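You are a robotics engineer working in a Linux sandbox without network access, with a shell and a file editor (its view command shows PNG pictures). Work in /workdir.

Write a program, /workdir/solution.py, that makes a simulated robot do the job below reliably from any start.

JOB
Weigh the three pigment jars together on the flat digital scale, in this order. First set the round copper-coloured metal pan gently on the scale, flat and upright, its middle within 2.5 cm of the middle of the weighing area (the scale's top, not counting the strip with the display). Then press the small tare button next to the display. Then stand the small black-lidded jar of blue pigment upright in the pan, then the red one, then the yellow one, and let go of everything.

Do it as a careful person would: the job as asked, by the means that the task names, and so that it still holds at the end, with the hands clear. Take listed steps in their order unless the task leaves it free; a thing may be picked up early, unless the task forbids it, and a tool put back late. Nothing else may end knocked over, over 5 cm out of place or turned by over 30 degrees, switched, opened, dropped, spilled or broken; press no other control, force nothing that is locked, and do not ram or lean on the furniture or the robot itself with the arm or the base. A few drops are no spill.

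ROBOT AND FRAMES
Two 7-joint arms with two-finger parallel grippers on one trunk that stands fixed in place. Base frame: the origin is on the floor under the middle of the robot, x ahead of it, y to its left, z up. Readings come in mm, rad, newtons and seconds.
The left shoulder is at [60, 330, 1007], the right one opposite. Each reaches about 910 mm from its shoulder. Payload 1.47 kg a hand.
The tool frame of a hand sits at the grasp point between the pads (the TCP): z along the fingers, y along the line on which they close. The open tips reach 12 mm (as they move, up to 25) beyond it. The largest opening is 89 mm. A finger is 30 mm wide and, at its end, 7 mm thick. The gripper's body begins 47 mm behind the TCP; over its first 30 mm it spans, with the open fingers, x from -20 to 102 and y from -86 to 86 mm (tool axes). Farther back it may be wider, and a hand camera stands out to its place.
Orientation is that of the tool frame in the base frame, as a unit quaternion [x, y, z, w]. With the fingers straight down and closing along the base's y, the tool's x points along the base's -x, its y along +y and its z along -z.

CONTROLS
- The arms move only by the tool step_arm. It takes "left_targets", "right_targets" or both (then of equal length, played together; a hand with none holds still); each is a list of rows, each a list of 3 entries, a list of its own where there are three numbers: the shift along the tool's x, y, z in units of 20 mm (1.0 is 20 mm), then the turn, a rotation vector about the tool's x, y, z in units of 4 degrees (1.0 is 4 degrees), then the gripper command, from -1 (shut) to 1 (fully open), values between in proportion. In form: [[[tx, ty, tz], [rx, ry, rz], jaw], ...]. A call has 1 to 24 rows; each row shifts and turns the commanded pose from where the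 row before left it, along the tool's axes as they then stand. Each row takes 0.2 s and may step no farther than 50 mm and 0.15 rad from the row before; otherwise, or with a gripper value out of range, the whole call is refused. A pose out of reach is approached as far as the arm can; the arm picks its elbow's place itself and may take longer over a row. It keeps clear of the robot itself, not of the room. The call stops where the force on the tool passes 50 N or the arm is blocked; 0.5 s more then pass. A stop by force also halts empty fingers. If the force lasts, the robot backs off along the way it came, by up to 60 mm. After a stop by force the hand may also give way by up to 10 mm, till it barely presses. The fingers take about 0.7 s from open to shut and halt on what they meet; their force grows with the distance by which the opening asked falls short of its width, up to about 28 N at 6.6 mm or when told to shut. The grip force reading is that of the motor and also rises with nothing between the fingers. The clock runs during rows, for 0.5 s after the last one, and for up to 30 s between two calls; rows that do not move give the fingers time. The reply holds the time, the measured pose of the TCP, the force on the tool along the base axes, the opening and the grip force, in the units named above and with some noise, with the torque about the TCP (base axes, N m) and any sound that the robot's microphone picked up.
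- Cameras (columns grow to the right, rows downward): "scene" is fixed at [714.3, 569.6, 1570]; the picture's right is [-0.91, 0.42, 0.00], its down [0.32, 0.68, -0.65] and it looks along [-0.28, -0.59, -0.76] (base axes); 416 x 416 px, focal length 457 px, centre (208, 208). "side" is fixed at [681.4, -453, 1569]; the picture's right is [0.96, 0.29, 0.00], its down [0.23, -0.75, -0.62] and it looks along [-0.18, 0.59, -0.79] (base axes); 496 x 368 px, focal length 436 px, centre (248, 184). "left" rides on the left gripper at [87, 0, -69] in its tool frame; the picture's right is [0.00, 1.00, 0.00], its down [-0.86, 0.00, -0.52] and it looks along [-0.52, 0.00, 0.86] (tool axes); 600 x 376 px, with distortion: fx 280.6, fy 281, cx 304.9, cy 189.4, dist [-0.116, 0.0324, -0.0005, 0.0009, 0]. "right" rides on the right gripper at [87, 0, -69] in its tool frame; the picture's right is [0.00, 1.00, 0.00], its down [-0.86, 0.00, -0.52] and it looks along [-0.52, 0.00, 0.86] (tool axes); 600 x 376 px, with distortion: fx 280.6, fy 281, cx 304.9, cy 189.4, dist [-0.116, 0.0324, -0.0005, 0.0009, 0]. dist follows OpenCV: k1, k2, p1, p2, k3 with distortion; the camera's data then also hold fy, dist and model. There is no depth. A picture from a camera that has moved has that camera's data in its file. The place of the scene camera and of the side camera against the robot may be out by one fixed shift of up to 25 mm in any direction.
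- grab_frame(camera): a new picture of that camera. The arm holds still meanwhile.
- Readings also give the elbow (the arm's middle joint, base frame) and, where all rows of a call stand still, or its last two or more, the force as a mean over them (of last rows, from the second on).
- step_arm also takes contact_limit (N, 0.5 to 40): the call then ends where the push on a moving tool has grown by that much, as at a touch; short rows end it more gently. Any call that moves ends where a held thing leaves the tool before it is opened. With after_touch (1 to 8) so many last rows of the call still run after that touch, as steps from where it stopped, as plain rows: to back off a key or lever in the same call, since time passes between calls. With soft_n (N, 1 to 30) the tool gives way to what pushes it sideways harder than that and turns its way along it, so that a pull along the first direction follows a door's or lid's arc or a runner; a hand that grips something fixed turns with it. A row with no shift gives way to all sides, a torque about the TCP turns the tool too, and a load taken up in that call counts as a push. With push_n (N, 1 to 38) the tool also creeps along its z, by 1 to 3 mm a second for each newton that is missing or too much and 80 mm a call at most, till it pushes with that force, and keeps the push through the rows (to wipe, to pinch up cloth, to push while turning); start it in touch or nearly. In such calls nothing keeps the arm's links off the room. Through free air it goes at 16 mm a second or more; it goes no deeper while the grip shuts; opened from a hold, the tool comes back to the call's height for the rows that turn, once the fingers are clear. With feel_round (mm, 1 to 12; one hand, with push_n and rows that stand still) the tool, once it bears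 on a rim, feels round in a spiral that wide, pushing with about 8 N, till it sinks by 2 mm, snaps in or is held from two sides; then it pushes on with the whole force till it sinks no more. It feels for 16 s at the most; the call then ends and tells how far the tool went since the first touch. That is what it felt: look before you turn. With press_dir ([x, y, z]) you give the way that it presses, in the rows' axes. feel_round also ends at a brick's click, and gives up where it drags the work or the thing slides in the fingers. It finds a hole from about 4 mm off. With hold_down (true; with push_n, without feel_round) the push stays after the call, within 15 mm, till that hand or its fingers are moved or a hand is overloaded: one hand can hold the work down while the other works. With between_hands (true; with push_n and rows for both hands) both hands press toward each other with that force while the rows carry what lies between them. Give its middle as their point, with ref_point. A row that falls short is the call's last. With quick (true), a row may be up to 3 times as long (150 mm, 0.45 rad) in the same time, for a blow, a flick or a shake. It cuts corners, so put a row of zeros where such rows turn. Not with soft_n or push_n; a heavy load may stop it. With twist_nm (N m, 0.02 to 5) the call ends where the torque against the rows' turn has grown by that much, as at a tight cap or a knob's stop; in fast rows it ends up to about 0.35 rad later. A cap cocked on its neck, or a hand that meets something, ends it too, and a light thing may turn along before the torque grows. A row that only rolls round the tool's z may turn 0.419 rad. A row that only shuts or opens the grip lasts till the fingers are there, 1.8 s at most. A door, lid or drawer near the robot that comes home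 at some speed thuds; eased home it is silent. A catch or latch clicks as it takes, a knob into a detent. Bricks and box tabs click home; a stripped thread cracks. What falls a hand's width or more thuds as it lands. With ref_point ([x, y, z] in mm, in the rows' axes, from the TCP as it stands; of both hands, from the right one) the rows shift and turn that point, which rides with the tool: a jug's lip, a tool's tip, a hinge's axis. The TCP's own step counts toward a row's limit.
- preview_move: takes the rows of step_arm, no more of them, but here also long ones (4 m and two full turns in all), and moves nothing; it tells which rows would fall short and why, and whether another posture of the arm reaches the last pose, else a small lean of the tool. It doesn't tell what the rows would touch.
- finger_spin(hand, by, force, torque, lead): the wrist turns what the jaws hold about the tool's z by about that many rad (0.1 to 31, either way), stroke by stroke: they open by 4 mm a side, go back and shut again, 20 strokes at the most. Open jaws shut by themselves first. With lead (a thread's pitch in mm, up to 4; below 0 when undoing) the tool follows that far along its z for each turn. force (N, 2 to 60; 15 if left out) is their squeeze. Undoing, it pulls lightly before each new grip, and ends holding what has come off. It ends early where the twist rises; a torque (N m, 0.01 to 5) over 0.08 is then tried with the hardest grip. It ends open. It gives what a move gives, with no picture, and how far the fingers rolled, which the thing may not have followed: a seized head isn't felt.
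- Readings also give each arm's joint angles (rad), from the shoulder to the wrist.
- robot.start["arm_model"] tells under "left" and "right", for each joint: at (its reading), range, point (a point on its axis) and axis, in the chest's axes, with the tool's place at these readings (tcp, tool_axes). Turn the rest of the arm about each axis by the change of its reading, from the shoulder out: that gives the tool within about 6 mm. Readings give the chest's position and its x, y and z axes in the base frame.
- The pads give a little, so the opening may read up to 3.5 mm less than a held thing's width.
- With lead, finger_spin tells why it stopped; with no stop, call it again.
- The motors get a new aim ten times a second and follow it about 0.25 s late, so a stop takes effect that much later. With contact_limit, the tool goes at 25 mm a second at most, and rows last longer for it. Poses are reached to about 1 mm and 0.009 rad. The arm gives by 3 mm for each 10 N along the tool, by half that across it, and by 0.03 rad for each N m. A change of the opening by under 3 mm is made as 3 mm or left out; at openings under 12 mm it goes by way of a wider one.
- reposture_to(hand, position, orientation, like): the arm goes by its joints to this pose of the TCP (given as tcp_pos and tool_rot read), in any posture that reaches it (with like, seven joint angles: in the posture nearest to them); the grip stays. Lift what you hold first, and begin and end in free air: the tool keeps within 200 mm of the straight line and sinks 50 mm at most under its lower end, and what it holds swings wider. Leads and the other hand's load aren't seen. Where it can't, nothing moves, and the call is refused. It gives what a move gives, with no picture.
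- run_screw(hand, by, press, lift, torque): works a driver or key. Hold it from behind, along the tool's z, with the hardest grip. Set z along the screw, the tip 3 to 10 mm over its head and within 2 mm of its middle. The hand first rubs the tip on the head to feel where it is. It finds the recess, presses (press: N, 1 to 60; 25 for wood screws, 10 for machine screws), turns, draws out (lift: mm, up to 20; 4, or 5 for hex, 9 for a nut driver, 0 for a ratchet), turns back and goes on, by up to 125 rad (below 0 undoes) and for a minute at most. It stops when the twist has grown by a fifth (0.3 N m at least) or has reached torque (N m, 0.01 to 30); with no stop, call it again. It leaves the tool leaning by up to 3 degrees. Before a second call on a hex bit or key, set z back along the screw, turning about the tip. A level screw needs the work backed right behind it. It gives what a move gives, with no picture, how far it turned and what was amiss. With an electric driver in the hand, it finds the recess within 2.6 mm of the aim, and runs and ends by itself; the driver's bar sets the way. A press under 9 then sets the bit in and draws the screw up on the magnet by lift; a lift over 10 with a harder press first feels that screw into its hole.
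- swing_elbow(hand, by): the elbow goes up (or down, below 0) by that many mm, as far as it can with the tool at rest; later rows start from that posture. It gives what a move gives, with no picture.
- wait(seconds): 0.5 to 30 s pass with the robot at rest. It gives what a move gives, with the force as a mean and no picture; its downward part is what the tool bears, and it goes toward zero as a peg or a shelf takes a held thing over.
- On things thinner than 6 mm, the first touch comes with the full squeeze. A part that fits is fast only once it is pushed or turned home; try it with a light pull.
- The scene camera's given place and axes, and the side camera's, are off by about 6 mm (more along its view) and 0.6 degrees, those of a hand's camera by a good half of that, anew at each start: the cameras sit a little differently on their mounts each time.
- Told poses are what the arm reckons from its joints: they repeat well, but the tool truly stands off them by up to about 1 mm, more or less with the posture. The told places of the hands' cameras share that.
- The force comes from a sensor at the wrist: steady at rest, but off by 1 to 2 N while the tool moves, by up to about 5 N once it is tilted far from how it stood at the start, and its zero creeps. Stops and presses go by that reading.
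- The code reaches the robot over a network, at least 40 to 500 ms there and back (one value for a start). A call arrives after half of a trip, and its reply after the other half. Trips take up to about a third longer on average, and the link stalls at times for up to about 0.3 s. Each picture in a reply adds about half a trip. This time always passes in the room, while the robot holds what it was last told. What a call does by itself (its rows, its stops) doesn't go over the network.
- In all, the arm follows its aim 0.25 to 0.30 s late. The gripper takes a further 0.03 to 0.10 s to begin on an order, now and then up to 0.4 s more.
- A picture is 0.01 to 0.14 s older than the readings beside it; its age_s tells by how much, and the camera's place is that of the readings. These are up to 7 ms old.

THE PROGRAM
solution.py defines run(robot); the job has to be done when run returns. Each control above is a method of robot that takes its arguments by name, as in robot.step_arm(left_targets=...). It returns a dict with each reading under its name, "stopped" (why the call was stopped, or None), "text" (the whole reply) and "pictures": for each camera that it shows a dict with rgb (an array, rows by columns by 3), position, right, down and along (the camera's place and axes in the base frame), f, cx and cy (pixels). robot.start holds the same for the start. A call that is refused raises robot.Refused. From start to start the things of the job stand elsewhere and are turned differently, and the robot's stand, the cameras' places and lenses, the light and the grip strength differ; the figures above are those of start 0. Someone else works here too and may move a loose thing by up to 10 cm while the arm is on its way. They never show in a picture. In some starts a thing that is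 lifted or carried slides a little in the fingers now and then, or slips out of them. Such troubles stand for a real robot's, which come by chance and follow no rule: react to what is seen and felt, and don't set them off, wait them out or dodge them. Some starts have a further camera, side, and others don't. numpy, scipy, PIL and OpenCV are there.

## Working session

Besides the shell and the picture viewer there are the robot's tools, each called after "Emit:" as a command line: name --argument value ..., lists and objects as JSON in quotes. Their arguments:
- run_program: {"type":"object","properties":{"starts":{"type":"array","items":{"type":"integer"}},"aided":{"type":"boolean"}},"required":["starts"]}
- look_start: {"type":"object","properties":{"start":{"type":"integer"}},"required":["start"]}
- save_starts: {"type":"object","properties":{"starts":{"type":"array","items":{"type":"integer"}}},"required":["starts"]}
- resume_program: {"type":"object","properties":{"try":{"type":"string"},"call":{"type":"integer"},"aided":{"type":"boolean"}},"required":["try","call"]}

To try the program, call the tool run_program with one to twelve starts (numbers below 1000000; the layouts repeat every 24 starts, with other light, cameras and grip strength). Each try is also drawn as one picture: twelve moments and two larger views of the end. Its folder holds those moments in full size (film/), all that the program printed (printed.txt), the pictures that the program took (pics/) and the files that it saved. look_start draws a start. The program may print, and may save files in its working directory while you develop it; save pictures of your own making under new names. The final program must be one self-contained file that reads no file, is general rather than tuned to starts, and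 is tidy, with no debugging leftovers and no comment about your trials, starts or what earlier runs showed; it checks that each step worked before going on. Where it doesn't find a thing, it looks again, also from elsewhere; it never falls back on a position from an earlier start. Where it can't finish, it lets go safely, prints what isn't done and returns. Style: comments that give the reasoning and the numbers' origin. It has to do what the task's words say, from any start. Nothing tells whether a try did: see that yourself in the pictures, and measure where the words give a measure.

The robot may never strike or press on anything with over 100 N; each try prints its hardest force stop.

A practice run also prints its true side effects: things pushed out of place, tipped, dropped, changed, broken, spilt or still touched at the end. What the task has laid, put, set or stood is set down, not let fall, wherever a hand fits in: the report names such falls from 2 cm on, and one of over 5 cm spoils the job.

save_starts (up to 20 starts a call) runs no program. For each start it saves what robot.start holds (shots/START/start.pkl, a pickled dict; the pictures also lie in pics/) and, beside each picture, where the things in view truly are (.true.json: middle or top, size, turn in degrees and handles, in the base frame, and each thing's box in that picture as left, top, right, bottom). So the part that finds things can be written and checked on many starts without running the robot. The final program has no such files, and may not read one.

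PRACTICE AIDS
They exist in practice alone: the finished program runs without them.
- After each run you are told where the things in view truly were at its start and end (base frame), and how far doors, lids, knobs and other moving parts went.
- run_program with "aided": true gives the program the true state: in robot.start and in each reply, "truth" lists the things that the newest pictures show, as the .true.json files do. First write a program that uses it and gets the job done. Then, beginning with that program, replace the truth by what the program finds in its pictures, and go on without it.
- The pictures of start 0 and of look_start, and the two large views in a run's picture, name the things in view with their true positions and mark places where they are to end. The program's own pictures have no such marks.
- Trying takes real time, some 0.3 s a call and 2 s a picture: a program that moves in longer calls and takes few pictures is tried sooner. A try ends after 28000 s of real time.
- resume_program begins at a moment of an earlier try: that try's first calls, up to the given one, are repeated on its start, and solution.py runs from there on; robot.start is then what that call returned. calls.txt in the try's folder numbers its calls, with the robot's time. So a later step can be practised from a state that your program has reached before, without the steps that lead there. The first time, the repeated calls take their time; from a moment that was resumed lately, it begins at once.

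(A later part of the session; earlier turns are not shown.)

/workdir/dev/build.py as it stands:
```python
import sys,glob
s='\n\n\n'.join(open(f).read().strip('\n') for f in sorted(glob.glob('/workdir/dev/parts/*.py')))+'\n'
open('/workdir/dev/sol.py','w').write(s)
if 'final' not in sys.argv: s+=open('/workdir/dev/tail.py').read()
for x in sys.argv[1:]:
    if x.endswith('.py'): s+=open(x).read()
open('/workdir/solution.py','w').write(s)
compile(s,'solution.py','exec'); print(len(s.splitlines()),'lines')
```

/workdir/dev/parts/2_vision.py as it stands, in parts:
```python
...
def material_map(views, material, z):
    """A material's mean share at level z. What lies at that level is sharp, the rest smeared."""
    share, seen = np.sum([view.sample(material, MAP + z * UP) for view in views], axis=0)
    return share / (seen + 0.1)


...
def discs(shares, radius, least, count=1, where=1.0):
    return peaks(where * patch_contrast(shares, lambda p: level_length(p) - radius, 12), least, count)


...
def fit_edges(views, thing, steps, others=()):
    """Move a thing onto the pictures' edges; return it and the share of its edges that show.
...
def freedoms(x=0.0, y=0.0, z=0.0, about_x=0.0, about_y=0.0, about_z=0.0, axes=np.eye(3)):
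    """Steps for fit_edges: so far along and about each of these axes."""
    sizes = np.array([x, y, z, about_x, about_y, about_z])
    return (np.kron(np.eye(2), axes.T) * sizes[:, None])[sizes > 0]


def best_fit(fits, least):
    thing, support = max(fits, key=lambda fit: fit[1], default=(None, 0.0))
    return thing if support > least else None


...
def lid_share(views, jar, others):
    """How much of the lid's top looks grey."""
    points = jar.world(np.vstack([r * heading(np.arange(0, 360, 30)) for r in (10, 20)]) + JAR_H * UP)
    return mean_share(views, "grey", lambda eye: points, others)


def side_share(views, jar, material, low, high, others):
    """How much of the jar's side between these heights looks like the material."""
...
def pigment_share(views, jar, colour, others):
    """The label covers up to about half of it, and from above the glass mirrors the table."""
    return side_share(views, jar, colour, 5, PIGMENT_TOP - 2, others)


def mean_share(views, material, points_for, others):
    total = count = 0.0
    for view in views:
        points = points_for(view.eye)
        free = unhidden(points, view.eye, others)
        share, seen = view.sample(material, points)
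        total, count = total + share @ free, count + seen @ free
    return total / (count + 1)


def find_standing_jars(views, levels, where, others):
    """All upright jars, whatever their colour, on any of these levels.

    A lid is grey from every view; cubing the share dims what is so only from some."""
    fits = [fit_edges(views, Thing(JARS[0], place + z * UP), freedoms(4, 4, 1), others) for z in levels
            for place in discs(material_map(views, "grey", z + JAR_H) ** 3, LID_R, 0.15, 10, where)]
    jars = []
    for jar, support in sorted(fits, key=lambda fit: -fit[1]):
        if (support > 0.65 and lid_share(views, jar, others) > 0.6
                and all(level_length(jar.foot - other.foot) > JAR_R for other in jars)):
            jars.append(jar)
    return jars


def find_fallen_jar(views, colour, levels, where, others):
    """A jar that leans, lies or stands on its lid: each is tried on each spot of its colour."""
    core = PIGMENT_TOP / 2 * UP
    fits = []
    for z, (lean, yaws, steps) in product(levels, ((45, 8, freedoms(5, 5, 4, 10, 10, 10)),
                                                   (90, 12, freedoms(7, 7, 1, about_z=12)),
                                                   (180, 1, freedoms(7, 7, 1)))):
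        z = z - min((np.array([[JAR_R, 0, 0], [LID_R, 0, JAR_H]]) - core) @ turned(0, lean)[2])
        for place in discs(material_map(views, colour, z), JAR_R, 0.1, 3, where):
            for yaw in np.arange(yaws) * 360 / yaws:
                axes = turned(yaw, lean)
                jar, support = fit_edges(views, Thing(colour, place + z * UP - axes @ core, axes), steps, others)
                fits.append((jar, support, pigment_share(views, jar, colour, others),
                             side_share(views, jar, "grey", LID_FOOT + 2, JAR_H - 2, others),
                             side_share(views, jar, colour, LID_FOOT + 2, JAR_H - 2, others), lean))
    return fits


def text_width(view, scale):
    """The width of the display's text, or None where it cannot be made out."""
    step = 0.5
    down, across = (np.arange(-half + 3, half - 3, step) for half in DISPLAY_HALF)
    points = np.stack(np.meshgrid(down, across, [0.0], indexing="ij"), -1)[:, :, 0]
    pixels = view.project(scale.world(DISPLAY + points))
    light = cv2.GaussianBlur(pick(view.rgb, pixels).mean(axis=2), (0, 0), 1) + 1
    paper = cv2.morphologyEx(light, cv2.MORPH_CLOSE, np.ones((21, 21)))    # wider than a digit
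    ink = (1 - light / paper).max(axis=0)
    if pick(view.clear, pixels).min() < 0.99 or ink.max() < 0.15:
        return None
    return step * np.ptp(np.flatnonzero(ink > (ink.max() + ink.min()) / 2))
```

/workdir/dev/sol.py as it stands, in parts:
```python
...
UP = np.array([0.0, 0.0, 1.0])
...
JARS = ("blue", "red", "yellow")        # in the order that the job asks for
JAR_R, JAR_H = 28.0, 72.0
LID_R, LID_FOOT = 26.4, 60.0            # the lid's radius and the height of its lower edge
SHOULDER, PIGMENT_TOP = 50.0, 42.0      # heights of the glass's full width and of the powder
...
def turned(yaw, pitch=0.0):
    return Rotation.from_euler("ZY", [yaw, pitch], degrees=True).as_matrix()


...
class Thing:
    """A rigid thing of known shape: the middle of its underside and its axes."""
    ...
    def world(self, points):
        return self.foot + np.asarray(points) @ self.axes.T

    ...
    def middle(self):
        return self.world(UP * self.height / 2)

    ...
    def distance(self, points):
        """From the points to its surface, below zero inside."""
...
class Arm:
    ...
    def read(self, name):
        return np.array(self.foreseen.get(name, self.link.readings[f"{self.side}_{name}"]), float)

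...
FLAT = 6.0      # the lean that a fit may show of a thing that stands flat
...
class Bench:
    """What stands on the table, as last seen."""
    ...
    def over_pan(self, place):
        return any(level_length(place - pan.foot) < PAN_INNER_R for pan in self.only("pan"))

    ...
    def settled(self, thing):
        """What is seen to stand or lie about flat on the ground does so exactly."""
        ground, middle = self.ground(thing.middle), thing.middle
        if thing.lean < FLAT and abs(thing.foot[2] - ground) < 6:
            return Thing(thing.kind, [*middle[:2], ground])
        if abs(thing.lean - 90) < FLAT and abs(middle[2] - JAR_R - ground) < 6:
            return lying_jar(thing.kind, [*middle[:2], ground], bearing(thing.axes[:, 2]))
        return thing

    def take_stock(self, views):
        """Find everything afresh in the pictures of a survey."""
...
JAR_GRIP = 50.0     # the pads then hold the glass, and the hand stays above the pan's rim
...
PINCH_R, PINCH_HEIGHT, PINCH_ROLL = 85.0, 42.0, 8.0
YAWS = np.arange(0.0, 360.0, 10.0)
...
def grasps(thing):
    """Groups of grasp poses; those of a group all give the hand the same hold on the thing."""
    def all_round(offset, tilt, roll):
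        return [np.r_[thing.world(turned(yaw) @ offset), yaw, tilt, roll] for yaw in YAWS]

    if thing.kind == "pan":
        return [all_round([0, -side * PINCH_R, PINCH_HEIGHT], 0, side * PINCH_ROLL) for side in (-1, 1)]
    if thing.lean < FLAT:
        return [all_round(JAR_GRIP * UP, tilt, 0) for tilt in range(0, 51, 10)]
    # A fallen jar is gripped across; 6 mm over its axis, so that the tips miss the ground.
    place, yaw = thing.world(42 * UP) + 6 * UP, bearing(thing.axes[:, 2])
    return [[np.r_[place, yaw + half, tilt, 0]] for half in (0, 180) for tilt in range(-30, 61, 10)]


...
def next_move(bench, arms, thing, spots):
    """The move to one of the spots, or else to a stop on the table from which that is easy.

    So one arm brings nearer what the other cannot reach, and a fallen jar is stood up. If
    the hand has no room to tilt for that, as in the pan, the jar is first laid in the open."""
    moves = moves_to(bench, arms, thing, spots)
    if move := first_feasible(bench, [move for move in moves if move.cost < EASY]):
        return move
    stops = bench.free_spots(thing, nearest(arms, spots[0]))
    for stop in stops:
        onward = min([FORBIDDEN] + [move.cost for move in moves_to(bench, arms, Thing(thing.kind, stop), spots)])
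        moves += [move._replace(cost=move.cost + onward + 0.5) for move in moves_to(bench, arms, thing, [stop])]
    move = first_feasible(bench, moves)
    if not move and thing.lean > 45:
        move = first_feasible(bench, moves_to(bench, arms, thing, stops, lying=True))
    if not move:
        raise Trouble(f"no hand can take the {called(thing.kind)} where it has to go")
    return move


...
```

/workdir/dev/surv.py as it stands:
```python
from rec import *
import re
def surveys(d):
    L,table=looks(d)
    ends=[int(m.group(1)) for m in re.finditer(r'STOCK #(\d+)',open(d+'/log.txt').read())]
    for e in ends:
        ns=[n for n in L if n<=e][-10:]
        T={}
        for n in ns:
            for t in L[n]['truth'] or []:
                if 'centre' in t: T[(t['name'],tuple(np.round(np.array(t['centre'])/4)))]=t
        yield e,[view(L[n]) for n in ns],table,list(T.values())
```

```bash
cd /workdir/dev; python3 - <<'E'
def sub(f,a,b,c=1):
    s=open('parts/'+f).read(); assert a in s,(f,a); open('parts/'+f,'w').write(s.replace(a,b,c))
s=open('parts/2_vision.py').read()
a=s.index('def find_fallen_jar('); b=s.index('def text_width(')
s=s[:a]+'''def find_fallen_jar(views, colour, levels, where, others):
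    """A jar that leans, lies or stands on its lid: each is tried on each spot of its colour."""
    core = PIGMENT_TOP / 2 * UP
    attitudes = ((45, 8, freedoms(5, 5, 4, 10, 10, 10)), (90, 12, freedoms(7, 7, 1, about_z=12)),
                 (180, 1, freedoms(7, 7, 1)))
    fits = []
    for z, (lean, directions, steps) in product(levels, attitudes):
        z -= min((np.array([[JAR_R, 0, 0], [LID_R, 0, JAR_H]]) - core) @ turned(0, lean)[2])
        for place, yaw in product(discs(material_map(views, colour, z), JAR_R, 0.1, 3, where),
                                  np.linspace(0, 360, directions, endpoint=False)):
            axes = turned(yaw, lean)
            guess = Thing(colour, place + z * UP - axes @ core, axes)
            fits.append(fit_edges(views, guess, steps, others))
    # A fallen jar shows over 0.85 of its edges; the best of so many wrong guesses up to 0.7.
    return best_fit([(jar, support) for jar, support in fits
                     if support > 0.72 and pigment_share(views, jar, colour, others) > 0.15
                     and not is_reversed(views, jar, others)], 0)


'''+s[b:]
open('parts/2_vision.py','w').write(s)
sub('2_vision.py','''def mean_share(''','''def is_reversed(views, jar, others):
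    """The outline is nearly the same end for end; but then pigment shows in the lid's place."""
    return any(side_share(views, jar, colour, LID_FOOT + 2, JAR_H - 2, others) > 0.18 for colour in JARS)


def mean_share(''')
sub('2_vision.py','''        if (support > 0.65 and lid_share(views, jar, others) > 0.6
''','''        if (support > 0.65 and lid_share(views, jar, others) > 0.6 and not is_reversed(views, jar, others)
''')
sub('4_plan.py','''        if abs(thing.lean - 90) < FLAT''','''        if thing.lean > 180 - FLAT and abs(thing.foot[2] - JAR_H - ground) < 6:
            return Thing(thing.kind, [*middle[:2], ground + JAR_H], turned(0, 180))
        if abs(thing.lean - 90) < FLAT''')
s=open('parts/4_plan.py').read()
a=s.index('    def all_round('); b=s.index('    # A fallen jar is gripped')
s=s[:a]+'''    if thing.kind == "pan":
        return [[np.r_[thing.world(turned(yaw) @ [0, -side * PINCH_R, PINCH_HEIGHT]), yaw, 0, side * PINCH_ROLL]
                 for yaw in YAWS] for side in (-1, 1)]
    if not FLAT <= thing.lean <= 180 - FLAT:        # it stands, on its foot or on its lid
        place = thing.middle + (JAR_GRIP - JAR_H / 2) * UP
        return [[np.r_[place, yaw, tilt, 0] for yaw in YAWS] for tilt in range(0, 61, 10)]
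'''+s[b:]
open('parts/4_plan.py','w').write(s)
sub('4_plan.py',"If\n    the hand has no room to tilt for that, as in the pan, the jar is first laid in the open.","If\n    the hand cannot tilt so far, as in the pan or for a jar on its lid, that is first laid down.")
E
python3 build.py; cat > t9.py <<'E'
from surv import *
from multiprocessing import Pool
import sol
def one(d):
 o=[]; B=None
 for e,V,table,T in surveys(d):
  t=time.time()
  try:
    B=B or Bench(V); B.take_stock(V)
  except Trouble as x: o.append(f'{d[-11:]} {x}'); continue
  J=[t for t in T if t['name']=='pigment jar']; s=f'{d[-11:]} #{e} {time.time()-t:.0f}s'
  scr=[B['pan']]+B.clutter[:1]
  for c in JARS:
    if c not in B.things: s+=f' | {c} MISSING'; continue
    j=B[c]; tj=min(J,key=lambda t:np.linalg.norm(t['centre']-j.middle))
    s+=f" | {c[0]}{'P' if B.over_pan(j.middle) else ''} e{np.linalg.norm(tj['centre']-j.middle):.0f} l{j.lean:.0f}/{tj['tilt']} p"+'/'.join(f'{pigment_share(V,j,k,scr)*100:.0f}' for k in JARS)+f" r{max(side_share(V,j,k,62,70,scr) for k in JARS)*100:.0f}"
  o.append(s)
 return '\n'.join(o)
with Pool(2) as P: print('\n'.join(P.map(one,sorted(sum([glob.glob('/workdir/runs/'+a) for a in sys.argv[1:]],[])),1)))
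E
OMP_NUM_THREADS=1 python3 t9.py '009*' '010*' '011*'
```

```text
1615 lines
/009_start1 #24 4s | b e1 l0/0 p58/0/0 r0 | r e2 l0/0 p0/56/0 r0 | y e2 l0/0 p0/0/62 r0
/009_start2 #24 4s | b e1 l0/0 p54/0/0 r3 | r e2 l0/0 p0/62/0 r0 | y e1 l0/0 p0/0/61 r0
/009_start3 #24 4s | b e0 l0/0 p54/0/0 r2 | r e1 l0/0 p0/66/0 r0 | y e0 l0/0 p0/0/76 r0
/009_start3 #78 3s | b e1 l0/0 p57/0/0 r1 | r e1 l0/0 p0/73/0 r0 | y e0 l0/0 p0/0/56 r0
/009_start4 #23 4s | b e2 l0/0 p53/0/0 r0 | r e2 l0/0 p0/53/0 r0 | y e2 l0/0 p0/0/43 r0
/009_start5 #24 4s | b e1 l0/0 p47/0/0 r1 | r e1 l0/0 p0/74/0 r0 | y e1 l0/0 p0/0/71 r0
/009_start6 #24 4s | b e1 l0/0 p63/0/0 r2 | r e1 l0/0 p0/65/0 r0 | y e1 l0/0 p0/0/67 r0
010_start10 #24 4s | b e1 l0/0 p52/0/0 r0 | r e0 l0/0 p0/53/0 r0 | y e0 l0/0 p0/0/59 r0
010_start10 #81 3s | b e1 l0/0 p44/0/0 r0 | r e0 l0/0 p0/63/0 r0 | y e1 l0/0 p0/0/57 r0
010_start14 #24 4s | b e2 l0/0 p45/0/0 r0 | r e2 l0/0 p0/58/0 r0 | y e2 l0/0 p0/0/71 r0
010_start14 #81 3s | b e2 l0/0 p41/0/0 r0 | r e2 l0/0 p0/50/0 r0 | y e2 l0/0 p0/0/67 r0
010_start14 #101 3s | b e2 l0/0 p41/0/0 r0 | r e2 l0/0 p0/29/0 r0 | y e2 l0/0 p0/0/73 r0
010_start14 #121 3s | b e2 l0/0 p48/0/0 r0 | r e2 l0/0 p0/53/0 r0 | y e2 l0/0 p0/0/64 r0
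010_start14 #141 3s | b e1 l0/0 p43/0/0 r0 | r e2 l0/0 p0/41/0 r0 | y e2 l0/0 p0/0/69 r0
010_start14 #161 3s | b e2 l0/0 p43/0/0 r0 | r e2 l0/0 p0/46/0 r0 | y e2 l0/0 p0/0/67 r0
010_start14 #181 3s | b e1 l0/0 p47/0/0 r0 | r e2 l0/0 p0/52/0 r0 | y e2 l0/0 p0/0/66 r0
010_start14 #201 3s | b e2 l0/0 p44/0/0 r1 | r e2 l0/0 p0/35/0 r0 | y e2 l0/0 p0/0/76 r0
010_start21 #24 4s | b e1 l0/0 p45/0/0 r8 | r e2 l0/0 p0/76/0 r0 | y e1 l0/0 p0/0/52 r0
010_start21 #92 3s | bP e2 l0/0 p32/0/0 r1 | r e2 l0/0 p0/78/0 r0 | y e1 l0/0 p0/0/49 r0
010_start21 #112 3s | bP e2 l0/0 p32/0/0 r2 | r e1 l0/0 p0/70/0 r0 | y e1 l0/0 p0/0/46 r0
010_start21 #132 3s | bP e2 l0/0 p31/0/0 r1 | r e1 l0/0 p0/79/0 r0 | y e1 l0/0 p0/0/51 r0
010_start21 #152 3s | bP e2 l0/0 p35/0/0 r3 | r e1 l0/0 p0/79/0 r0 | y e1 l0/0 p0/0/48 r0
010_start22 #23 4s | b e2 l0/0 p44/0/0 r0 | r e2 l0/0 p0/51/0 r0 | y e2 l0/0 p0/0/66 r0
010_start22 #125 3s | bP e2 l0/0 p39/0/0 r4 | rP e2 l0/0 p0/48/0 r0 | y e3 l0/0 p0/0/72 r0
010_start23 #24 4s | b e2 l0/0 p70/0/0 r0 | r e1 l0/0 p0/56/0 r0 | y e2 l0/0 p0/0/46 r0
010_start23 #49 3s | b e2 l0/0 p68/0/0 r0 | r e1 l0/0 p0/58/0 r0 | y e2 l0/0 p0/0/54 r0
/010_start4 #23 4s | b e1 l0/0 p53/0/0 r0 | r e1 l0/0 p0/53/0 r0 | y e1 l0/0 p0/0/42 r0
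/010_start7 #24 4s | b e1 l0/0 p39/0/0 r2 | r e1 l0/0 p0/54/0 r0 | y e1 l0/0 p0/0/66 r0
/010_start8 #24 4s | b e1 l0/0 p50/0/0 r2 | r e2 l0/0 p0/57/0 r0 | y e1 l0/0 p0/0/58 r0
/010_start8 #49 3s | b e2 l0/0 p50/0/0 r2 | r e2 l0/0 p0/45/0 r0 | y e2 l0/0 p0/0/55 r0
/011_start1 #24 4s | b e2 l0/0 p58/0/0 r0 | r e2 l0/0 p0/56/0 r0 | y e2 l0/0 p0/0/61 r0
/011_start1 #101 19s | bP e1 l90/90 p90/0/0 r0 | r e1 l0/0 p0/56/0 r0 | y e1 l180/180 p0/0/65 r4
/011_start1 #121 16s | bP e1 l90/90 p92/0/0 r0 | r e1 l0/0 p0/37/0 r0 | y e1 l180/180 p0/0/65 r11
011_start13 #24 4s | b e0 l0/0 p41/0/0 r0 | r e1 l0/0 p0/52/0 r0 | y e1 l0/0 p0/0/64 r0
011_start13 #102 25s | b e272 l16/90 p38/0/0 r0 | r e0 l90/90 p0/46/0 r0 | y e1 l180/180 p0/0/42 r1
011_start13 #122 25s | b e266 l0/90 p0/0/0 r0 | r e1 l90/90 p0/43/0 r0 | y e1 l180/180 p0/0/37 r1
/011_start3 #24 4s | b e0 l0/0 p52/0/0 r2 | r e1 l0/0 p0/67/0 r0 | y e0 l0/0 p0/0/77 r0
/011_start3 #91 18s | b e218 l7/0 p75/0/0 r0 | r e0 l90/90 p0/79/0 r0 | y e1 l0/0 p0/0/61 r0
/011_start3 #117 17s | b e229 l38/0 p60/0/0 r0 | r e1 l90/90 p0/82/0 r0 | y e1 l0/0 p0/0/68 r0
/011_start3 #137 18s | b e229 l24/0 p53/0/0 r0 | r e1 l90/90 p0/80/0 r0 | y e0 l0/0 p0/0/59 r0
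/011_start7 #24 4s | b e1 l0/0 p39/0/0 r1 | r e1 l0/0 p0/55/0 r0 | y e1 l0/0 p0/0/64 r0
/011_start7 #49 3s | b e1 l0/0 p49/0/0 r1 | r e1 l0/0 p0/52/0 r0 | y e1 l0/0 p0/0/67 r0
/011_start7 #129 18s | b e339 l0/90 p0/0/0 r0 | red MISSING | yP e2 l90/90 p0/0/24 r0
/011_start7 #149 16s | b e335 l13/90 p54/0/0 r0 | red MISSING | yP e1 l90/90 p0/0/31 r0
```

```bash
cd /workdir/dev; python3 - <<'E'
def sub(f,a,b,c=1):
    s=open('parts/'+f).read(); assert a in s,(f,a); open('parts/'+f,'w').write(s.replace(a,b,c))
sub('2_vision.py','''def is_reversed(views, jar, others):
    """The outline is nearly the same end for end; but then pigment shows in the lid's place."""
    return any(side_share(views, jar, colour, LID_FOOT + 2, JAR_H - 2, others) > 0.18 for colour in JARS)
''','''def is_plausible(views, jar, others):
    """It is not inside another thing, nor end for end, with pigment showing in the lid's place."""
    return (all(other.distance(jar.middle) > JAR_R - 8 for other in others)
            and all(side_share(views, jar, colour, LID_FOOT + 2, JAR_H - 2, others) < 0.2 for colour in JARS))
''')
sub('2_vision.py','not is_reversed(','is_plausible(',5)
E
python3 build.py; OMP_NUM_THREADS=1 python3 t9.py '011*' | grep -v '#2[34] '
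```

```text
1616 lines
/011_start1 #101 19s | bP e1 l90/90 p90/0/0 r0 | r e1 l0/0 p0/56/0 r0 | y e1 l180/180 p0/0/65 r4
/011_start1 #121 17s | bP e1 l90/90 p92/0/0 r0 | r e1 l0/0 p0/37/0 r0 | y e1 l180/180 p0/0/65 r11
011_start13 #102 26s | bP e2 l90/90 p93/0/0 r0 | r e0 l90/90 p0/46/0 r0 | y e1 l180/180 p0/0/42 r1
011_start13 #122 26s | bP e1 l90/90 p98/0/0 r0 | r e1 l90/90 p0/43/0 r0 | y e1 l180/180 p0/0/37 r1
/011_start3 #91 20s | b e1 l90/90 p56/0/0 r0 | r e0 l90/90 p0/79/0 r0 | y e1 l0/0 p0/0/61 r0
/011_start3 #117 20s | b e1 l90/90 p62/0/0 r0 | r e1 l90/90 p0/82/0 r0 | y e1 l0/0 p0/0/68 r0
/011_start3 #137 19s | b e1 l90/90 p60/0/0 r0 | r e1 l90/90 p0/80/0 r0 | y e0 l0/0 p0/0/59 r0
/011_start7 #49 3s | b e1 l0/0 p49/0/0 r1 | r e1 l0/0 p0/52/0 r0 | y e1 l0/0 p0/0/67 r0
/011_start7 #129 19s | b e1 l90/90 p48/0/0 r0 | red MISSING | yP e2 l90/90 p0/0/24 r0
/011_start7 #149 18s | b e1 l90/90 p49/0/0 r0 | red MISSING | yP e1 l90/90 p0/0/31 r0
```

Emit:
run_program --starts '[14,21,22,11,12,15,16,17,18,19,20,9]' --aided true

```text
start 14: the program ran to its end; ended at 308 s after 128 calls; force stops 0; side effects: none; picture: runs/012_start14/film.png
truly, at the start (base frame, mm): warmer pan middle [337.0, -175.0, 810.0], turned 8.0 degrees; kitchen scale pan top [711.0, -150.0, 798.0], turned -90.0 degrees; kitchen scale tare button middle [607.0, -205.0, 799.0], slid to -0.0 (shut 0.0, open 2.0); pigment jar middle [316.0, 88.0, 816.0], turned 68.0 degrees; warmer pan top [337.0, -175.0, 786.0], turned 8.0 degrees; pigment jar middle [695.0, 19.0, 816.0], turned -47.0 degrees; pigment jar middle [578.0, 236.0, 816.0], turned 180.0 degrees; flat brush middle [402.0, 180.0, 892.0], turned -69.0 degrees; round brush middle [410.0, 189.0, 887.0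], turned -68.0 degrees; flat brush middle [389.0, 185.0, 878.0], turned -71.0 degrees; mixing bowl middle [493.0, -420.0, 806.0], turned 90.0 degrees; brush tin middle [393.0, 205.0, 842.0], turned 90.0 degrees; kitchen scale middle [693.0, -150.0, 789.0], turned -90.0 degrees; paint tube middle [724.0, -490.0, 792.0], turned -177.0 degrees
truly, at the end (base frame, mm): warmer pan middle [713.0, -149.0, 828.0], turned -32.0 degrees; kitchen scale pan top [711.0, -150.0, 798.0], turned -90.0 degrees; kitchen scale tare button middle [607.0, -205.0, 799.0], slid to -0.0 (shut 0.0, open 2.0); pigment jar middle [755.0, -139.0, 840.0], turned 95.0 degrees; warmer pan top [713.0, -149.0, 804.0], turned -32.0 degrees; pigment jar middle [703.0, -188.0, 840.0], turned -47.0 degrees; pigment jar middle [687.0, -118.0, 840.0], turned 179.0 degrees; mixing bowl middle [493.0, -420.0, 806.0], turned 90.0 degrees; round brush middle [410.0, 189.0, 887.0], turned -68.0 degrees; flat brush middle [402.0, 180.0, 892.0], turned -69.0 degrees; flat brush middle [389.0, 185.0, 878.0], turned -71.0 degrees; brush tin middle [393.0, 205.0, 842.0], turned 90.0 degrees
truly, parts that move: kitchen scale tare button slides from 0 (shut) to 2 (open) mm: -0 at the start, -0 to 2 on the way, -0 at the end
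All done.

start 21: the program ran to its end; ended at 300 s after 136 calls; force stops 0; side effects: none; picture: runs/012_start21/film.png
truly, at the start (base frame, mm): warmer pan middle [409.0, -18.0, 810.0], turned 113.0 degrees; kitchen scale pan top [703.0, -150.0, 798.0], turned -90.0 degrees; kitchen scale tare button middle [599.0, -205.0, 799.0], slid to -0.0 (shut 0.0, open 2.0); pigment jar middle [663.0, 121.0, 816.0], turned -78.0 degrees; warmer pan top [409.0, -18.0, 786.0], turned 113.0 degrees; pigment jar middle [815.0, 82.0, 816.0], turned 69.0 degrees; pigment jar middle [746.0, 196.0, 816.0], turned -10.0 degrees; flat brush middle [394.0, 180.0, 892.0], turned -69.0 degrees; round brush middle [402.0, 189.0, 887.0], turned -68.0 degrees; flat brush middle [381.0, 185.0, 878.0], turned -71.0 degrees; brush tin middle [385.0, 205.0, 842.0], turned 90.0 degrees; mixing bowl middle [485.0, -420.0, 806.0], turned 90.0 degrees; kitchen scale middle [685.0, -150.0, 789.0], turned -90.0 degrees
truly, at the end (base frame, mm): warmer pan middle [703.0, -152.0, 828.0], turned 110.0 degrees; kitchen scale pan top [703.0, -150.0, 798.0], turned -90.0 degrees; kitchen scale tare button middle [599.0, -205.0, 799.0], slid to -0.0 (shut 0.0, open 2.0); pigment jar middle [743.0, -141.0, 840.0], turned -109.0 degrees; warmer pan top [703.0, -152.0, 804.0], turned 110.0 degrees; pigment jar middle [695.0, -190.0, 840.0], turned 91.0 degrees; pigment jar middle [674.0, -123.0, 840.0], turned -10.0 degrees; mixing bowl middle [485.0, -420.0, 806.0], turned 90.0 degrees; round brush middle [402.0, 189.0, 887.0], turned -68.0 degrees; flat brush middle [394.0, 180.0, 892.0], turned -69.0 degrees; flat brush middle [381.0, 185.0, 878.0], turned -71.0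 degrees; brush tin middle [385.0, 205.0, 842.0], turned 90.0 degrees
truly, parts that move: kitchen scale tare button slides from 0 (shut) to 2 (open) mm: -0 at the start, -0 to 2 on the way, -0 at the end
All done.

start 22: the program ran to its end; ended at 308 s after 152 calls; force stops 0; side effects: none; picture: runs/012_start22/film.png
truly, at the start (base frame, mm): warmer pan middle [471.0, -336.0, 810.0], turned -90.0 degrees; kitchen scale pan top [718.0, -290.0, 798.0], turned -90.0 degrees; kitchen scale tare button middle [614.0, -345.0, 799.0], slid to -0.0 (shut 0.0, open 2.0); pigment jar middle [383.0, -93.0, 816.0], turned -48.0 degrees; warmer pan top [471.0, -336.0, 786.0], turned -90.0 degrees; pigment jar middle [643.0, -146.0, 816.0], turned -86.0 degrees; pigment jar middle [527.0, 113.0, 816.0], turned -86.0 degrees; flat brush middle [409.0, 40.0, 892.0], turned -69.0 degrees; round brush middle [418.0, 49.0, 887.0], turned -68.0 degrees; flat brush middle [396.0, 45.0, 878.0], turned -71.0 degrees; brush tin middle [400.0, 65.0, 842.0], turned 90.0 degrees; mixing bowl middle [500.0, -560.0, 806.0], turned 90.0 degrees
truly, at the end (base frame, mm): warmer pan middle [719.0, -293.0, 828.0], turned -85.0 degrees; kitchen scale pan top [718.0, -290.0, 798.0], turned -90.0 degrees; kitchen scale tare button middle [614.0, -345.0, 799.0], slid to -0.0 (shut 0.0, open 2.0); pigment jar middle [701.0, -327.0, 840.0], turned -46.0 degrees; warmer pan top [719.0, -293.0, 804.0], turned -85.0 degrees; pigment jar middle [700.0, -258.0, 840.0], turned -86.0 degrees; pigment jar middle [760.0, -290.0, 840.0], turned 154.0 degrees; mixing bowl middle [500.0, -560.0, 806.0], turned 90.0 degrees
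truly, parts that move: kitchen scale tare button slides from 0 (shut) to 2 (open) mm: -0 at the start, -0 to 2 on the way, -0 at the end
While standing the red jar in the pan: the red jar is not where it was expected.
All done.

start 11: the program ran to its end; ended at 291 s after 135 calls; force stops 0; side effects: none; picture: runs/012_start11/film.png
truly, at the start (base frame, mm): warmer pan middle [324.0, -99.0, 810.0], turned -48.0 degrees; kitchen scale pan top [668.0, -205.0, 798.0], turned -90.0 degrees; kitchen scale tare button middle [564.0, -260.0, 799.0], slid to -0.0 (shut 0.0, open 2.0); pigment jar middle [544.0, -10.0, 816.0], turned -53.0 degrees; warmer pan top [324.0, -99.0, 786.0], turned -48.0 degrees; pigment jar middle [532.0, 227.0, 816.0], turned 117.0 degrees; pigment jar middle [691.0, 142.0, 816.0], turned -7.0 degrees; flat brush middle [359.0, 125.0, 892.0], turned -69.0 degrees; round brush middle [367.0, 134.0, 887.0], turned -68.0 degrees; flat brush middle [346.0, 130.0, 878.0], turned -71.0 degrees; brush tin middle [350.0, 150.0, 842.0], turned 90.0 degrees; mixing bowl middle [450.0, -475.0, 806.0], turned 90.0 degrees; kitchen scale middle [650.0, -205.0, 789.0], turned -90.0 degrees
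truly, at the end (base frame, mm): warmer pan middle [671.0, -206.0, 828.0], turned -75.0 degrees; kitchen scale pan top [668.0, -205.0, 798.0], turned -90.0 degrees; kitchen scale tare button middle [564.0, -260.0, 799.0], slid to -0.0 (shut 0.0, open 2.0); pigment jar middle [713.0, -198.0, 840.0], turned -53.0 degrees; warmer pan top [671.0, -206.0, 804.0], turned -75.0 degrees; pigment jar middle [659.0, -243.0, 840.0], turned 136.0 degrees; pigment jar middle [648.0, -173.0, 840.0], turned 13.0 degrees; mixing bowl middle [450.0, -475.0, 806.0], turned 90.0 degrees; round brush middle [367.0, 134.0, 887.0], turned -68.0 degrees; flat brush middle [359.0, 125.0, 892.0], turned -69.0 degrees; flat brush middle [346.0, 130.0, 878.0], turned -71.0 degrees; paint tube middle [681.0, -545.0, 792.0], turned -177.0 degrees
truly, parts that move: kitchen scale tare button slides from 0 (shut) to 2 (open) mm: -0 at the start, -0 to 2 on the way, -0 at the end
All done.

start 12: the program ran to its end; ended at 300 s after 134 calls; force stops 0; side effects: none; picture: runs/012_start12/film.png
truly, at the start (base frame, mm): warmer pan middle [438.0, -142.0, 810.0], turned 49.0 degrees; kitchen scale pan top [740.0, -150.0, 798.0], turned -90.0 degrees; kitchen scale tare button middle [636.0, -205.0, 799.0], slid to -0.0 (shut 0.0, open 2.0); pigment jar middle [340.0, 72.0, 816.0], turned 19.0 degrees; warmer pan top [438.0, -142.0, 786.0], turned 49.0 degrees; pigment jar middle [576.0, 233.0, 816.0], turned 122.0 degrees; pigment jar middle [679.0, 46.0, 816.0], turned -62.0 degrees; flat brush middle [431.0, 180.0, 892.0], turned -69.0 degrees; round brush middle [439.0, 189.0, 887.0], turned -68.0 degrees; flat brush middle [418.0, 185.0, 878.0], turned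 -71.0 degrees; brush tin middle [422.0, 205.0, 842.0], turned 90.0 degrees; mixing bowl middle [522.0, -420.0, 806.0], turned 90.0 degrees; kitchen scale middle [722.0, -150.0, 789.0], turned -90.0 degrees
truly, at the end (base frame, mm): warmer pan middle [741.0, -153.0, 828.0], turned 50.0 degrees; kitchen scale pan top [740.0, -150.0, 798.0], turned -90.0 degrees; kitchen scale tare button middle [636.0, -205.0, 799.0], slid to -0.0 (shut 0.0, open 2.0); pigment jar middle [781.0, -143.0, 840.0], turned 29.0 degrees; warmer pan top [741.0, -153.0, 804.0], turned 50.0 degrees; pigment jar middle [731.0, -191.0, 840.0], turned -143.0 degrees; pigment jar middle [713.0, -123.0, 840.0], turned -132.0 degrees; mixing bowl middle [522.0, -420.0, 806.0], turned 90.0 degrees; round brush middle [439.0, 189.0, 887.0], turned -68.0 degrees; flat brush middle [431.0, 180.0, 892.0], turned -69.0 degrees; flat brush middle [418.0, 185.0, 878.0], turned -71.0 degrees; brush tin middle [422.0, 205.0, 842.0], turned 90.0 degrees
truly, parts that move: kitchen scale tare button slides from 0 (shut) to 2 (open) mm: -0 at the start, -0 to 2 on the way, -0 at the end
All done.

start 15: the program ran to its end; ended at 318 s after 139 calls; force stops 0; side effects: none; picture: runs/012_start15/film.png
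truly, at the start (base frame, mm): warmer pan middle [308.0, -205.0, 810.0], turned -22.0 degrees; kitchen scale pan top [668.0, -180.0, 798.0], turned -90.0 degrees; kitchen scale tare button middle [564.0, -235.0, 799.0], slid to -0.0 (shut 0.0, open 2.0); pigment jar middle [597.0, 91.0, 816.0], turned -66.0 degrees; warmer pan top [308.0, -205.0, 786.0], turned -22.0 degrees; pigment jar middle [622.0, 6.0, 816.0], turned -166.0 degrees; pigment jar middle [565.0, 194.0, 816.0], turned -46.0 degrees; flat brush middle [359.0, 150.0, 892.0], turned -69.0 degrees; round brush middle [367.0, 159.0, 887.0], turned -68.0 degrees; flat brush middle [346.0, 155.0, 878.0], turned -71.0 degrees; brush tin middle [350.0, 175.0, 842.0], turned 90.0 degrees; mixing bowl middle [450.0, -450.0, 806.0], turned 90.0 degrees; kitchen scale middle [650.0, -180.0, 789.0], turned -90.0 degrees
truly, at the end (base frame, mm): warmer pan middle [665.0, -178.0, 828.0], turned -5.0 degrees; kitchen scale pan top [668.0, -180.0, 798.0], turned -90.0 degrees; kitchen scale tare button middle [564.0, -235.0, 799.0], slid to -0.0 (shut 0.0, open 2.0); pigment jar middle [706.0, -169.0, 840.0], turned -133.0 degrees; warmer pan top [665.0, -178.0, 804.0], turned -5.0 degrees; pigment jar middle [655.0, -219.0, 840.0], turned -155.0 degrees; pigment jar middle [635.0, -148.0, 840.0], turned 16.0 degrees; mixing bowl middle [450.0, -450.0, 806.0], turned 90.0 degrees; round brush middle [367.0, 159.0, 887.0], turned -68.0 degrees; flat brush middle [359.0, 150.0, 892.0], turned -69.0 degrees; flat brush middle [346.0, 155.0, 878.0], turned -71.0 degrees; paint tube middle [681.0, -520.0, 792.0], turned -177.0 degrees; brush tin middle [350.0, 175.0, 842.0], turned 90.0 degrees
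truly, parts that move: kitchen scale tare button slides from 0 (shut) to 2 (open) mm: -0 at the start, -0 to 2 on the way, -0 at the end
While standing the red jar in the pan: the red jar is not where it was expected.
All done.

start 16: the program ran to its end; ended at 285 s after 131 calls; force stops 0; side effects: none; picture: runs/012_start16/film.png
truly, at the start (base frame, mm): warmer pan middle [370.0, -57.0, 810.0], turned 155.0 degrees; kitchen scale pan top [699.0, -50.0, 798.0], turned -90.0 degrees; kitchen scale tare button middle [595.0, -105.0, 799.0], slid to -0.0 (shut 0.0, open 2.0); pigment jar middle [504.0, 183.0, 816.0], turned -147.0 degrees; warmer pan top [370.0, -57.0, 786.0], turned 155.0 degrees; pigment jar middle [563.0, 92.0, 816.0], turned 5.0 degrees; pigment jar middle [656.0, 322.0, 816.0], turned -136.0 degrees; flat brush middle [390.0, 280.0, 892.0], turned -69.0 degrees; round brush middle [398.0, 289.0, 887.0], turned -68.0 degrees; flat brush middle [377.0, 285.0, 878.0], turned -71.0 degrees; brush tin middle [381.0, 305.0, 842.0], turned 90.0 degrees; mixing bowl middle [481.0, -320.0, 806.0], turned 90.0 degrees; kitchen scale middle [681.0, -50.0, 789.0], turned -90.0 degrees
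truly, at the end (base frame, mm): warmer pan middle [700.0, -54.0, 828.0], turned 145.0 degrees; kitchen scale pan top [699.0, -50.0, 798.0], turned -90.0 degrees; kitchen scale tare button middle [595.0, -105.0, 799.0], slid to -0.0 (shut 0.0, open 2.0); pigment jar middle [696.0, -92.0, 840.0], turned -173.0 degrees; warmer pan top [700.0, -54.0, 804.0], turned 145.0 degrees; pigment jar middle [668.0, -31.0, 840.0], turned 5.0 degrees; pigment jar middle [736.0, -35.0, 840.0], turned -104.0 degrees; round brush middle [398.0, 289.0, 887.0], turned -68.0 degrees; flat brush middle [390.0, 280.0, 892.0], turned -69.0 degrees; flat brush middle [377.0, 285.0, 878.0], turned -71.0 degrees; brush tin middle [381.0, 305.0, 842.0], turned 90.0 degrees; mixing bowl middle [481.0, -320.0, 806.0], turned 90.0 degrees
truly, parts that move: kitchen scale tare button slides from 0 (shut) to 2 (open) mm: -0 at the start, -0 to 2 on the way, -0 at the end
All done.

start 17: the program ran to its end; ended at 528 s after 303 calls; force stops 0; side effects: scale on the floor; scale was pushed out of place; picture: runs/012_start17/film.png
truly, at the start (base frame, mm): warmer pan middle [325.0, -119.0, 810.0], turned 129.0 degrees; kitchen scale pan top [668.0, -158.0, 798.0], turned -90.0 degrees; kitchen scale tare button middle [564.0, -213.0, 799.0], slid to -0.0 (shut 0.0, open 2.0); pigment jar middle [599.0, 211.0, 816.0], turned 178.0 degrees; warmer pan top [325.0, -119.0, 786.0], turned 129.0 degrees; pigment jar middle [531.0, 72.0, 816.0], turned 127.0 degrees; pigment jar middle [746.0, 127.0, 816.0], turned -70.0 degrees; flat brush middle [359.0, 172.0, 892.0], turned -69.0 degrees; round brush middle [367.0, 181.0, 887.0], turned -68.0 degrees; flat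 brush middle [346.0, 177.0, 878.0], turned -71.0 degrees; brush tin middle [350.0, 197.0, 842.0], turned 90.0 degrees; mixing bowl middle [450.0, -428.0, 806.0], turned 90.0 degrees; kitchen scale middle [650.0, -158.0, 789.0], turned -90.0 degrees
truly, at the end (base frame, mm): warmer pan middle [669.0, -159.0, 810.0], turned 131.0 degrees; kitchen scale pan top [1030.0, 114.0, 18.0], turned -53.0 degrees; kitchen scale tare button middle [981.0, 7.0, 19.0], slid to -0.0 (shut 0.0, open 2.0); pigment jar middle [599.0, 211.0, 816.0], turned 178.0 degrees; warmer pan top [669.0, -159.0, 786.0], turned 131.0 degrees; pigment jar middle [531.0, 72.0, 816.0], turned 127.0 degrees; pigment jar middle [746.0, 127.0, 816.0], turned -70.0 degrees; mixing bowl middle [450.0, -428.0, 806.0], turned 90.0 degrees; round brush middle [367.0, 181.0, 887.0], turned -68.0 degrees; flat brush middle [359.0, 172.0, 892.0], turned -69.0 degrees; flat brush middle [346.0, 177.0, 878.0], turned -71.0 degrees; brush tin middle [350.0, 197.0, 842.0], turned 90.0 degrees; paint tube middle [681.0, -498.0, 792.0], turned -177.0 degrees
truly, parts that move: kitchen scale tare button slides from 0 (shut) to 2 (open) mm: -0 at the start, -0 to -0 on the way, -0 at the end
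While setting the pan on the scale: the pan is not where it was expected.
While taring the scale: the scale is not to be seen.
While setting the pan on the scale: the scale is not to be seen.
While setting the pan on the scale: the scale is not to be seen.
While setting the pan on the scale: the scale is not to be seen.
While setting the pan on the scale: the scale is not to be seen.
While setting the pan on the scale: the scale is not to be seen.
While setting the pan on the scale: the scale is not to be seen.
While setting the pan on the scale: the scale is not to be seen.
While setting the pan on the scale: the scale is not to be seen.
While setting the pan on the scale: the scale is not to be seen.
While setting the pan on the scale: the scale is not to be seen.
While setting the pan on the scale: the scale is not to be seen.
While setting the pan on the scale: the scale is not to be seen.
Not done: setting the pan on the scale; taring the scale; standing the blue jar in the pan; standing the red jar in the pan; standing the yellow jar in the pan; checking the result.

start 18: the program ran to its end; ended at 365 s after 172 calls; force stops 0; side effects: none; picture: runs/012_start18/film.png
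truly, at the start (base frame, mm): warmer pan middle [307.0, -34.0, 810.0], turned 72.0 degrees; kitchen scale pan top [668.0, -1.0, 798.0], turned -90.0 degrees; kitchen scale tare button middle [564.0, -56.0, 799.0], slid to -0.0 (shut 0.0, open 2.0); pigment jar middle [365.0, 207.0, 816.0], turned -146.0 degrees; warmer pan top [307.0, -34.0, 786.0], turned 72.0 degrees; pigment jar middle [630.0, 185.0, 816.0], turned 157.0 degrees; pigment jar middle [681.0, 422.0, 816.0], turned -10.0 degrees; flat brush middle [359.0, 329.0, 892.0], turned -69.0 degrees; round brush middle [367.0, 338.0, 887.0], turned -68.0 degrees; flat brush middle [346.0, 334.0, 878.0], turned -71.0 degrees; brush tin middle [350.0, 354.0, 842.0], turned 90.0 degrees; mixing bowl middle [450.0, -271.0, 806.0], turned 90.0 degrees; kitchen scale middle [650.0, -1.0, 789.0], turned -90.0 degrees
truly, at the end (base frame, mm): warmer pan middle [666.0, 1.0, 828.0], turned 91.0 degrees; kitchen scale pan top [668.0, -1.0, 798.0], turned -90.0 degrees; kitchen scale tare button middle [564.0, -56.0, 799.0], slid to -0.0 (shut 0.0, open 2.0); pigment jar middle [630.0, -19.0, 840.0], turned 175.0 degrees; warmer pan top [666.0, 1.0, 804.0], turned 91.0 degrees; pigment jar middle [665.0, 43.0, 840.0], turned 176.0 degrees; pigment jar middle [702.0, -20.0, 840.0], turned -11.0 degrees; flat brush middle [359.0, 329.0, 892.0], turned -69.0 degrees; round brush middle [367.0, 338.0, 887.0], turned -68.0 degrees; flat brush middle [346.0, 334.0, 878.0], turned -71.0 degrees; brush tin middle [350.0, 354.0, 842.0], turned 90.0 degrees; mixing bowl middle [450.0, -271.0, 806.0], turned 90.0 degrees; paint tube middle [686.0, -411.0, 792.0], turned 177.0 degrees
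truly, parts that move: kitchen scale tare button slides from 0 (shut) to 2 (open) mm: -0 at the start, -0 to 2 on the way, -0 at the end
While standing the blue jar in the pan: the blue jar is not where it was expected.
While checking the result: the right arm has no free way.
All done.

start 19: the program ran to its end; ended at 390 s after 183 calls; force stops 0; side effects: none; picture: runs/012_start19/film.png
truly, at the start (base frame, mm): warmer pan middle [340.0, -29.0, 810.0], turned 101.0 degrees; kitchen scale pan top [706.0, -100.0, 798.0], turned -90.0 degrees; kitchen scale tare button middle [602.0, -155.0, 799.0], slid to -0.0 (shut 0.0, open 2.0); pigment jar middle [581.0, 278.0, 816.0], turned -130.0 degrees; warmer pan top [340.0, -29.0, 786.0], turned 101.0 degrees; pigment jar middle [558.0, 129.0, 816.0], turned 0.0 degrees; pigment jar middle [756.0, 154.0, 816.0], turned -18.0 degrees; flat brush middle [397.0, 230.0, 892.0], turned -69.0 degrees; round brush middle [406.0, 239.0, 887.0], turned -68.0 degrees; flat brush middle [384.0, 235.0, 878.0], turned -71.0 degrees; brush tin middle [388.0, 255.0, 842.0], turned 90.0 degrees; mixing bowl middle [488.0, -370.0, 806.0], turned 90.0 degrees
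truly, at the end (base frame, mm): warmer pan middle [707.0, -100.0, 828.0], turned 91.0 degrees; kitchen scale pan top [706.0, -100.0, 798.0], turned -90.0 degrees; kitchen scale tare button middle [602.0, -155.0, 799.0], slid to -0.0 (shut 0.0, open 2.0); pigment jar middle [676.0, -73.0, 840.0], turned -44.0 degrees; warmer pan top [707.0, -100.0, 804.0], turned 91.0 degrees; pigment jar middle [701.0, -140.0, 840.0], turned 0.0 degrees; pigment jar middle [735.0, -88.0, 840.0], turned 75.0 degrees; round brush middle [406.0, 239.0, 887.0], turned -68.0 degrees; flat brush middle [397.0, 230.0, 892.0], turned -69.0 degrees; flat brush middle [384.0, 235.0, 878.0], turned -71.0 degrees; mixing bowl middle [488.0, -370.0, 806.0], turned 90.0 degrees; brush tin middle [388.0, 255.0, 842.0], turned 90.0 degrees
truly, parts that move: kitchen scale tare button slides from 0 (shut) to 2 (open) mm: -0 at the start, -0 to 2 on the way, -0 at the end
While setting the pan on the scale: the pan is not where it was expected.
While checking the result: the right arm has no free way.
All done.

start 20: the program ran to its end; ended at 310 s after 137 calls; force stops 0; side effects: none; picture: runs/012_start20/film.png
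truly, at the start (base frame, mm): warmer pan middle [391.0, -163.0, 810.0], turned 98.0 degrees; kitchen scale pan top [668.0, -102.0, 798.0], turned -90.0 degrees; kitchen scale tare button middle [564.0, -157.0, 799.0], slid to -0.0 (shut 0.0, open 2.0); pigment jar middle [375.0, 42.0, 816.0], turned 26.0 degrees; warmer pan top [391.0, -163.0, 786.0], turned 98.0 degrees; pigment jar middle [507.0, 107.0, 816.0], turned -156.0 degrees; pigment jar middle [636.0, 226.0, 816.0], turned 150.0 degrees; flat brush middle [359.0, 228.0, 892.0], turned -69.0 degrees; round brush middle [368.0, 237.0, 887.0], turned -68.0 degrees; flat brush middle [346.0, 233.0, 878.0], turned -71.0 degrees; brush tin middle [350.0, 253.0, 842.0], turned 90.0 degrees; mixing bowl middle [450.0, -372.0, 806.0], turned 90.0 degrees; kitchen scale middle [650.0, -102.0, 789.0], turned -90.0 degrees
truly, at the end (base frame, mm): warmer pan middle [671.0, -102.0, 828.0], turned 98.0 degrees; kitchen scale pan top [668.0, -102.0, 798.0], turned -90.0 degrees; kitchen scale tare button middle [564.0, -157.0, 799.0], slid to -0.0 (shut 0.0, open 2.0); pigment jar middle [709.0, -89.0, 840.0], turned 26.0 degrees; warmer pan top [671.0, -102.0, 804.0], turned 98.0 degrees; pigment jar middle [665.0, -141.0, 840.0], turned -156.0 degrees; pigment jar middle [638.0, -78.0, 840.0], turned 171.0 degrees; round brush middle [368.0, 237.0, 887.0], turned -68.0 degrees; flat brush middle [359.0, 228.0, 892.0], turned -69.0 degrees; mixing bowl middle [450.0, -372.0, 806.0], turned 90.0 degrees; flat brush middle [346.0, 233.0, 878.0], turned -71.0 degrees; brush tin middle [350.0, 253.0, 842.0], turned 90.0 degrees; paint tube middle [681.0, -442.0, 792.0], turned -177.0 degrees; paint tube middle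 [686.0, -512.0, 792.0], turned 177.0 degrees
truly, parts that move: kitchen scale tare button slides from 0 (shut) to 2 (open) mm: -0 at the start, -0 to 2 on the way, -0 at the end
While setting the pan on the scale: the pan is not where it was expected.
All done.

start 9: the program ran to its end; ended at 336 s after 162 calls; force stops 0; side effects: none; picture: runs/012_start9/film.png
truly, at the start (base frame, mm): warmer pan middle [291.0, -107.0, 810.0], turned -91.0 degrees; kitchen scale pan top [668.0, -41.0, 798.0], turned -90.0 degrees; kitchen scale tare button middle [564.0, -96.0, 799.0], slid to -0.0 (shut 0.0, open 2.0); pigment jar middle [508.0, 117.0, 816.0], turned 3.0 degrees; warmer pan top [291.0, -107.0, 786.0], turned -91.0 degrees; pigment jar middle [748.0, 202.0, 816.0], turned -68.0 degrees; pigment jar middle [641.0, 112.0, 816.0], turned -137.0 degrees; flat brush middle [359.0, 289.0, 892.0], turned -69.0 degrees; round brush middle [368.0, 298.0, 887.0], turned -68.0 degrees; flat brush middle [346.0, 294.0, 878.0], turned -71.0 degrees; brush tin middle [350.0, 314.0, 842.0], turned 90.0 degrees; mixing bowl middle [450.0, -311.0, 806.0], turned 90.0 degrees; kitchen scale middle [650.0, -41.0, 789.0], turned -90.0 degrees
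truly, at the end (base frame, mm): warmer pan middle [666.0, -45.0, 828.0], turned -125.0 degrees; kitchen scale pan top [668.0, -41.0, 798.0], turned -90.0 degrees; kitchen scale tare button middle [564.0, -96.0, 799.0], slid to -0.0 (shut 0.0, open 2.0); pigment jar middle [663.0, -83.0, 840.0], turned 13.0 degrees; warmer pan top [666.0, -45.0, 804.0], turned -125.0 degrees; pigment jar middle [631.0, -23.0, 840.0], turned -78.0 degrees; pigment jar middle [701.0, -25.0, 840.0], turned -178.0 degrees; round brush middle [368.0, 298.0, 887.0], turned -68.0 degrees; flat brush middle [359.0, 289.0, 892.0], turned -69.0 degrees; flat brush middle [346.0, 294.0, 878.0], turned -71.0 degrees; brush tin middle [350.0, 314.0, 842.0], turned 90.0 degrees; mixing bowl middle [450.0, -311.0, 806.0], turned 90.0 degrees; paint tube middle [686.0, -451.0, 792.0], turned 177.0 degrees; paint tube middle [681.0, -381.0, 792.0], turned -177.0 degrees
truly, parts that move: kitchen scale tare button slides from 0 (shut) to 2 (open) mm: -0 at the start, -0 to 2 on the way, -0 at the end
While standing the red jar in the pan: the red jar is not where it was expected.
While checking the result: the right arm has no free way.
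All done.
```

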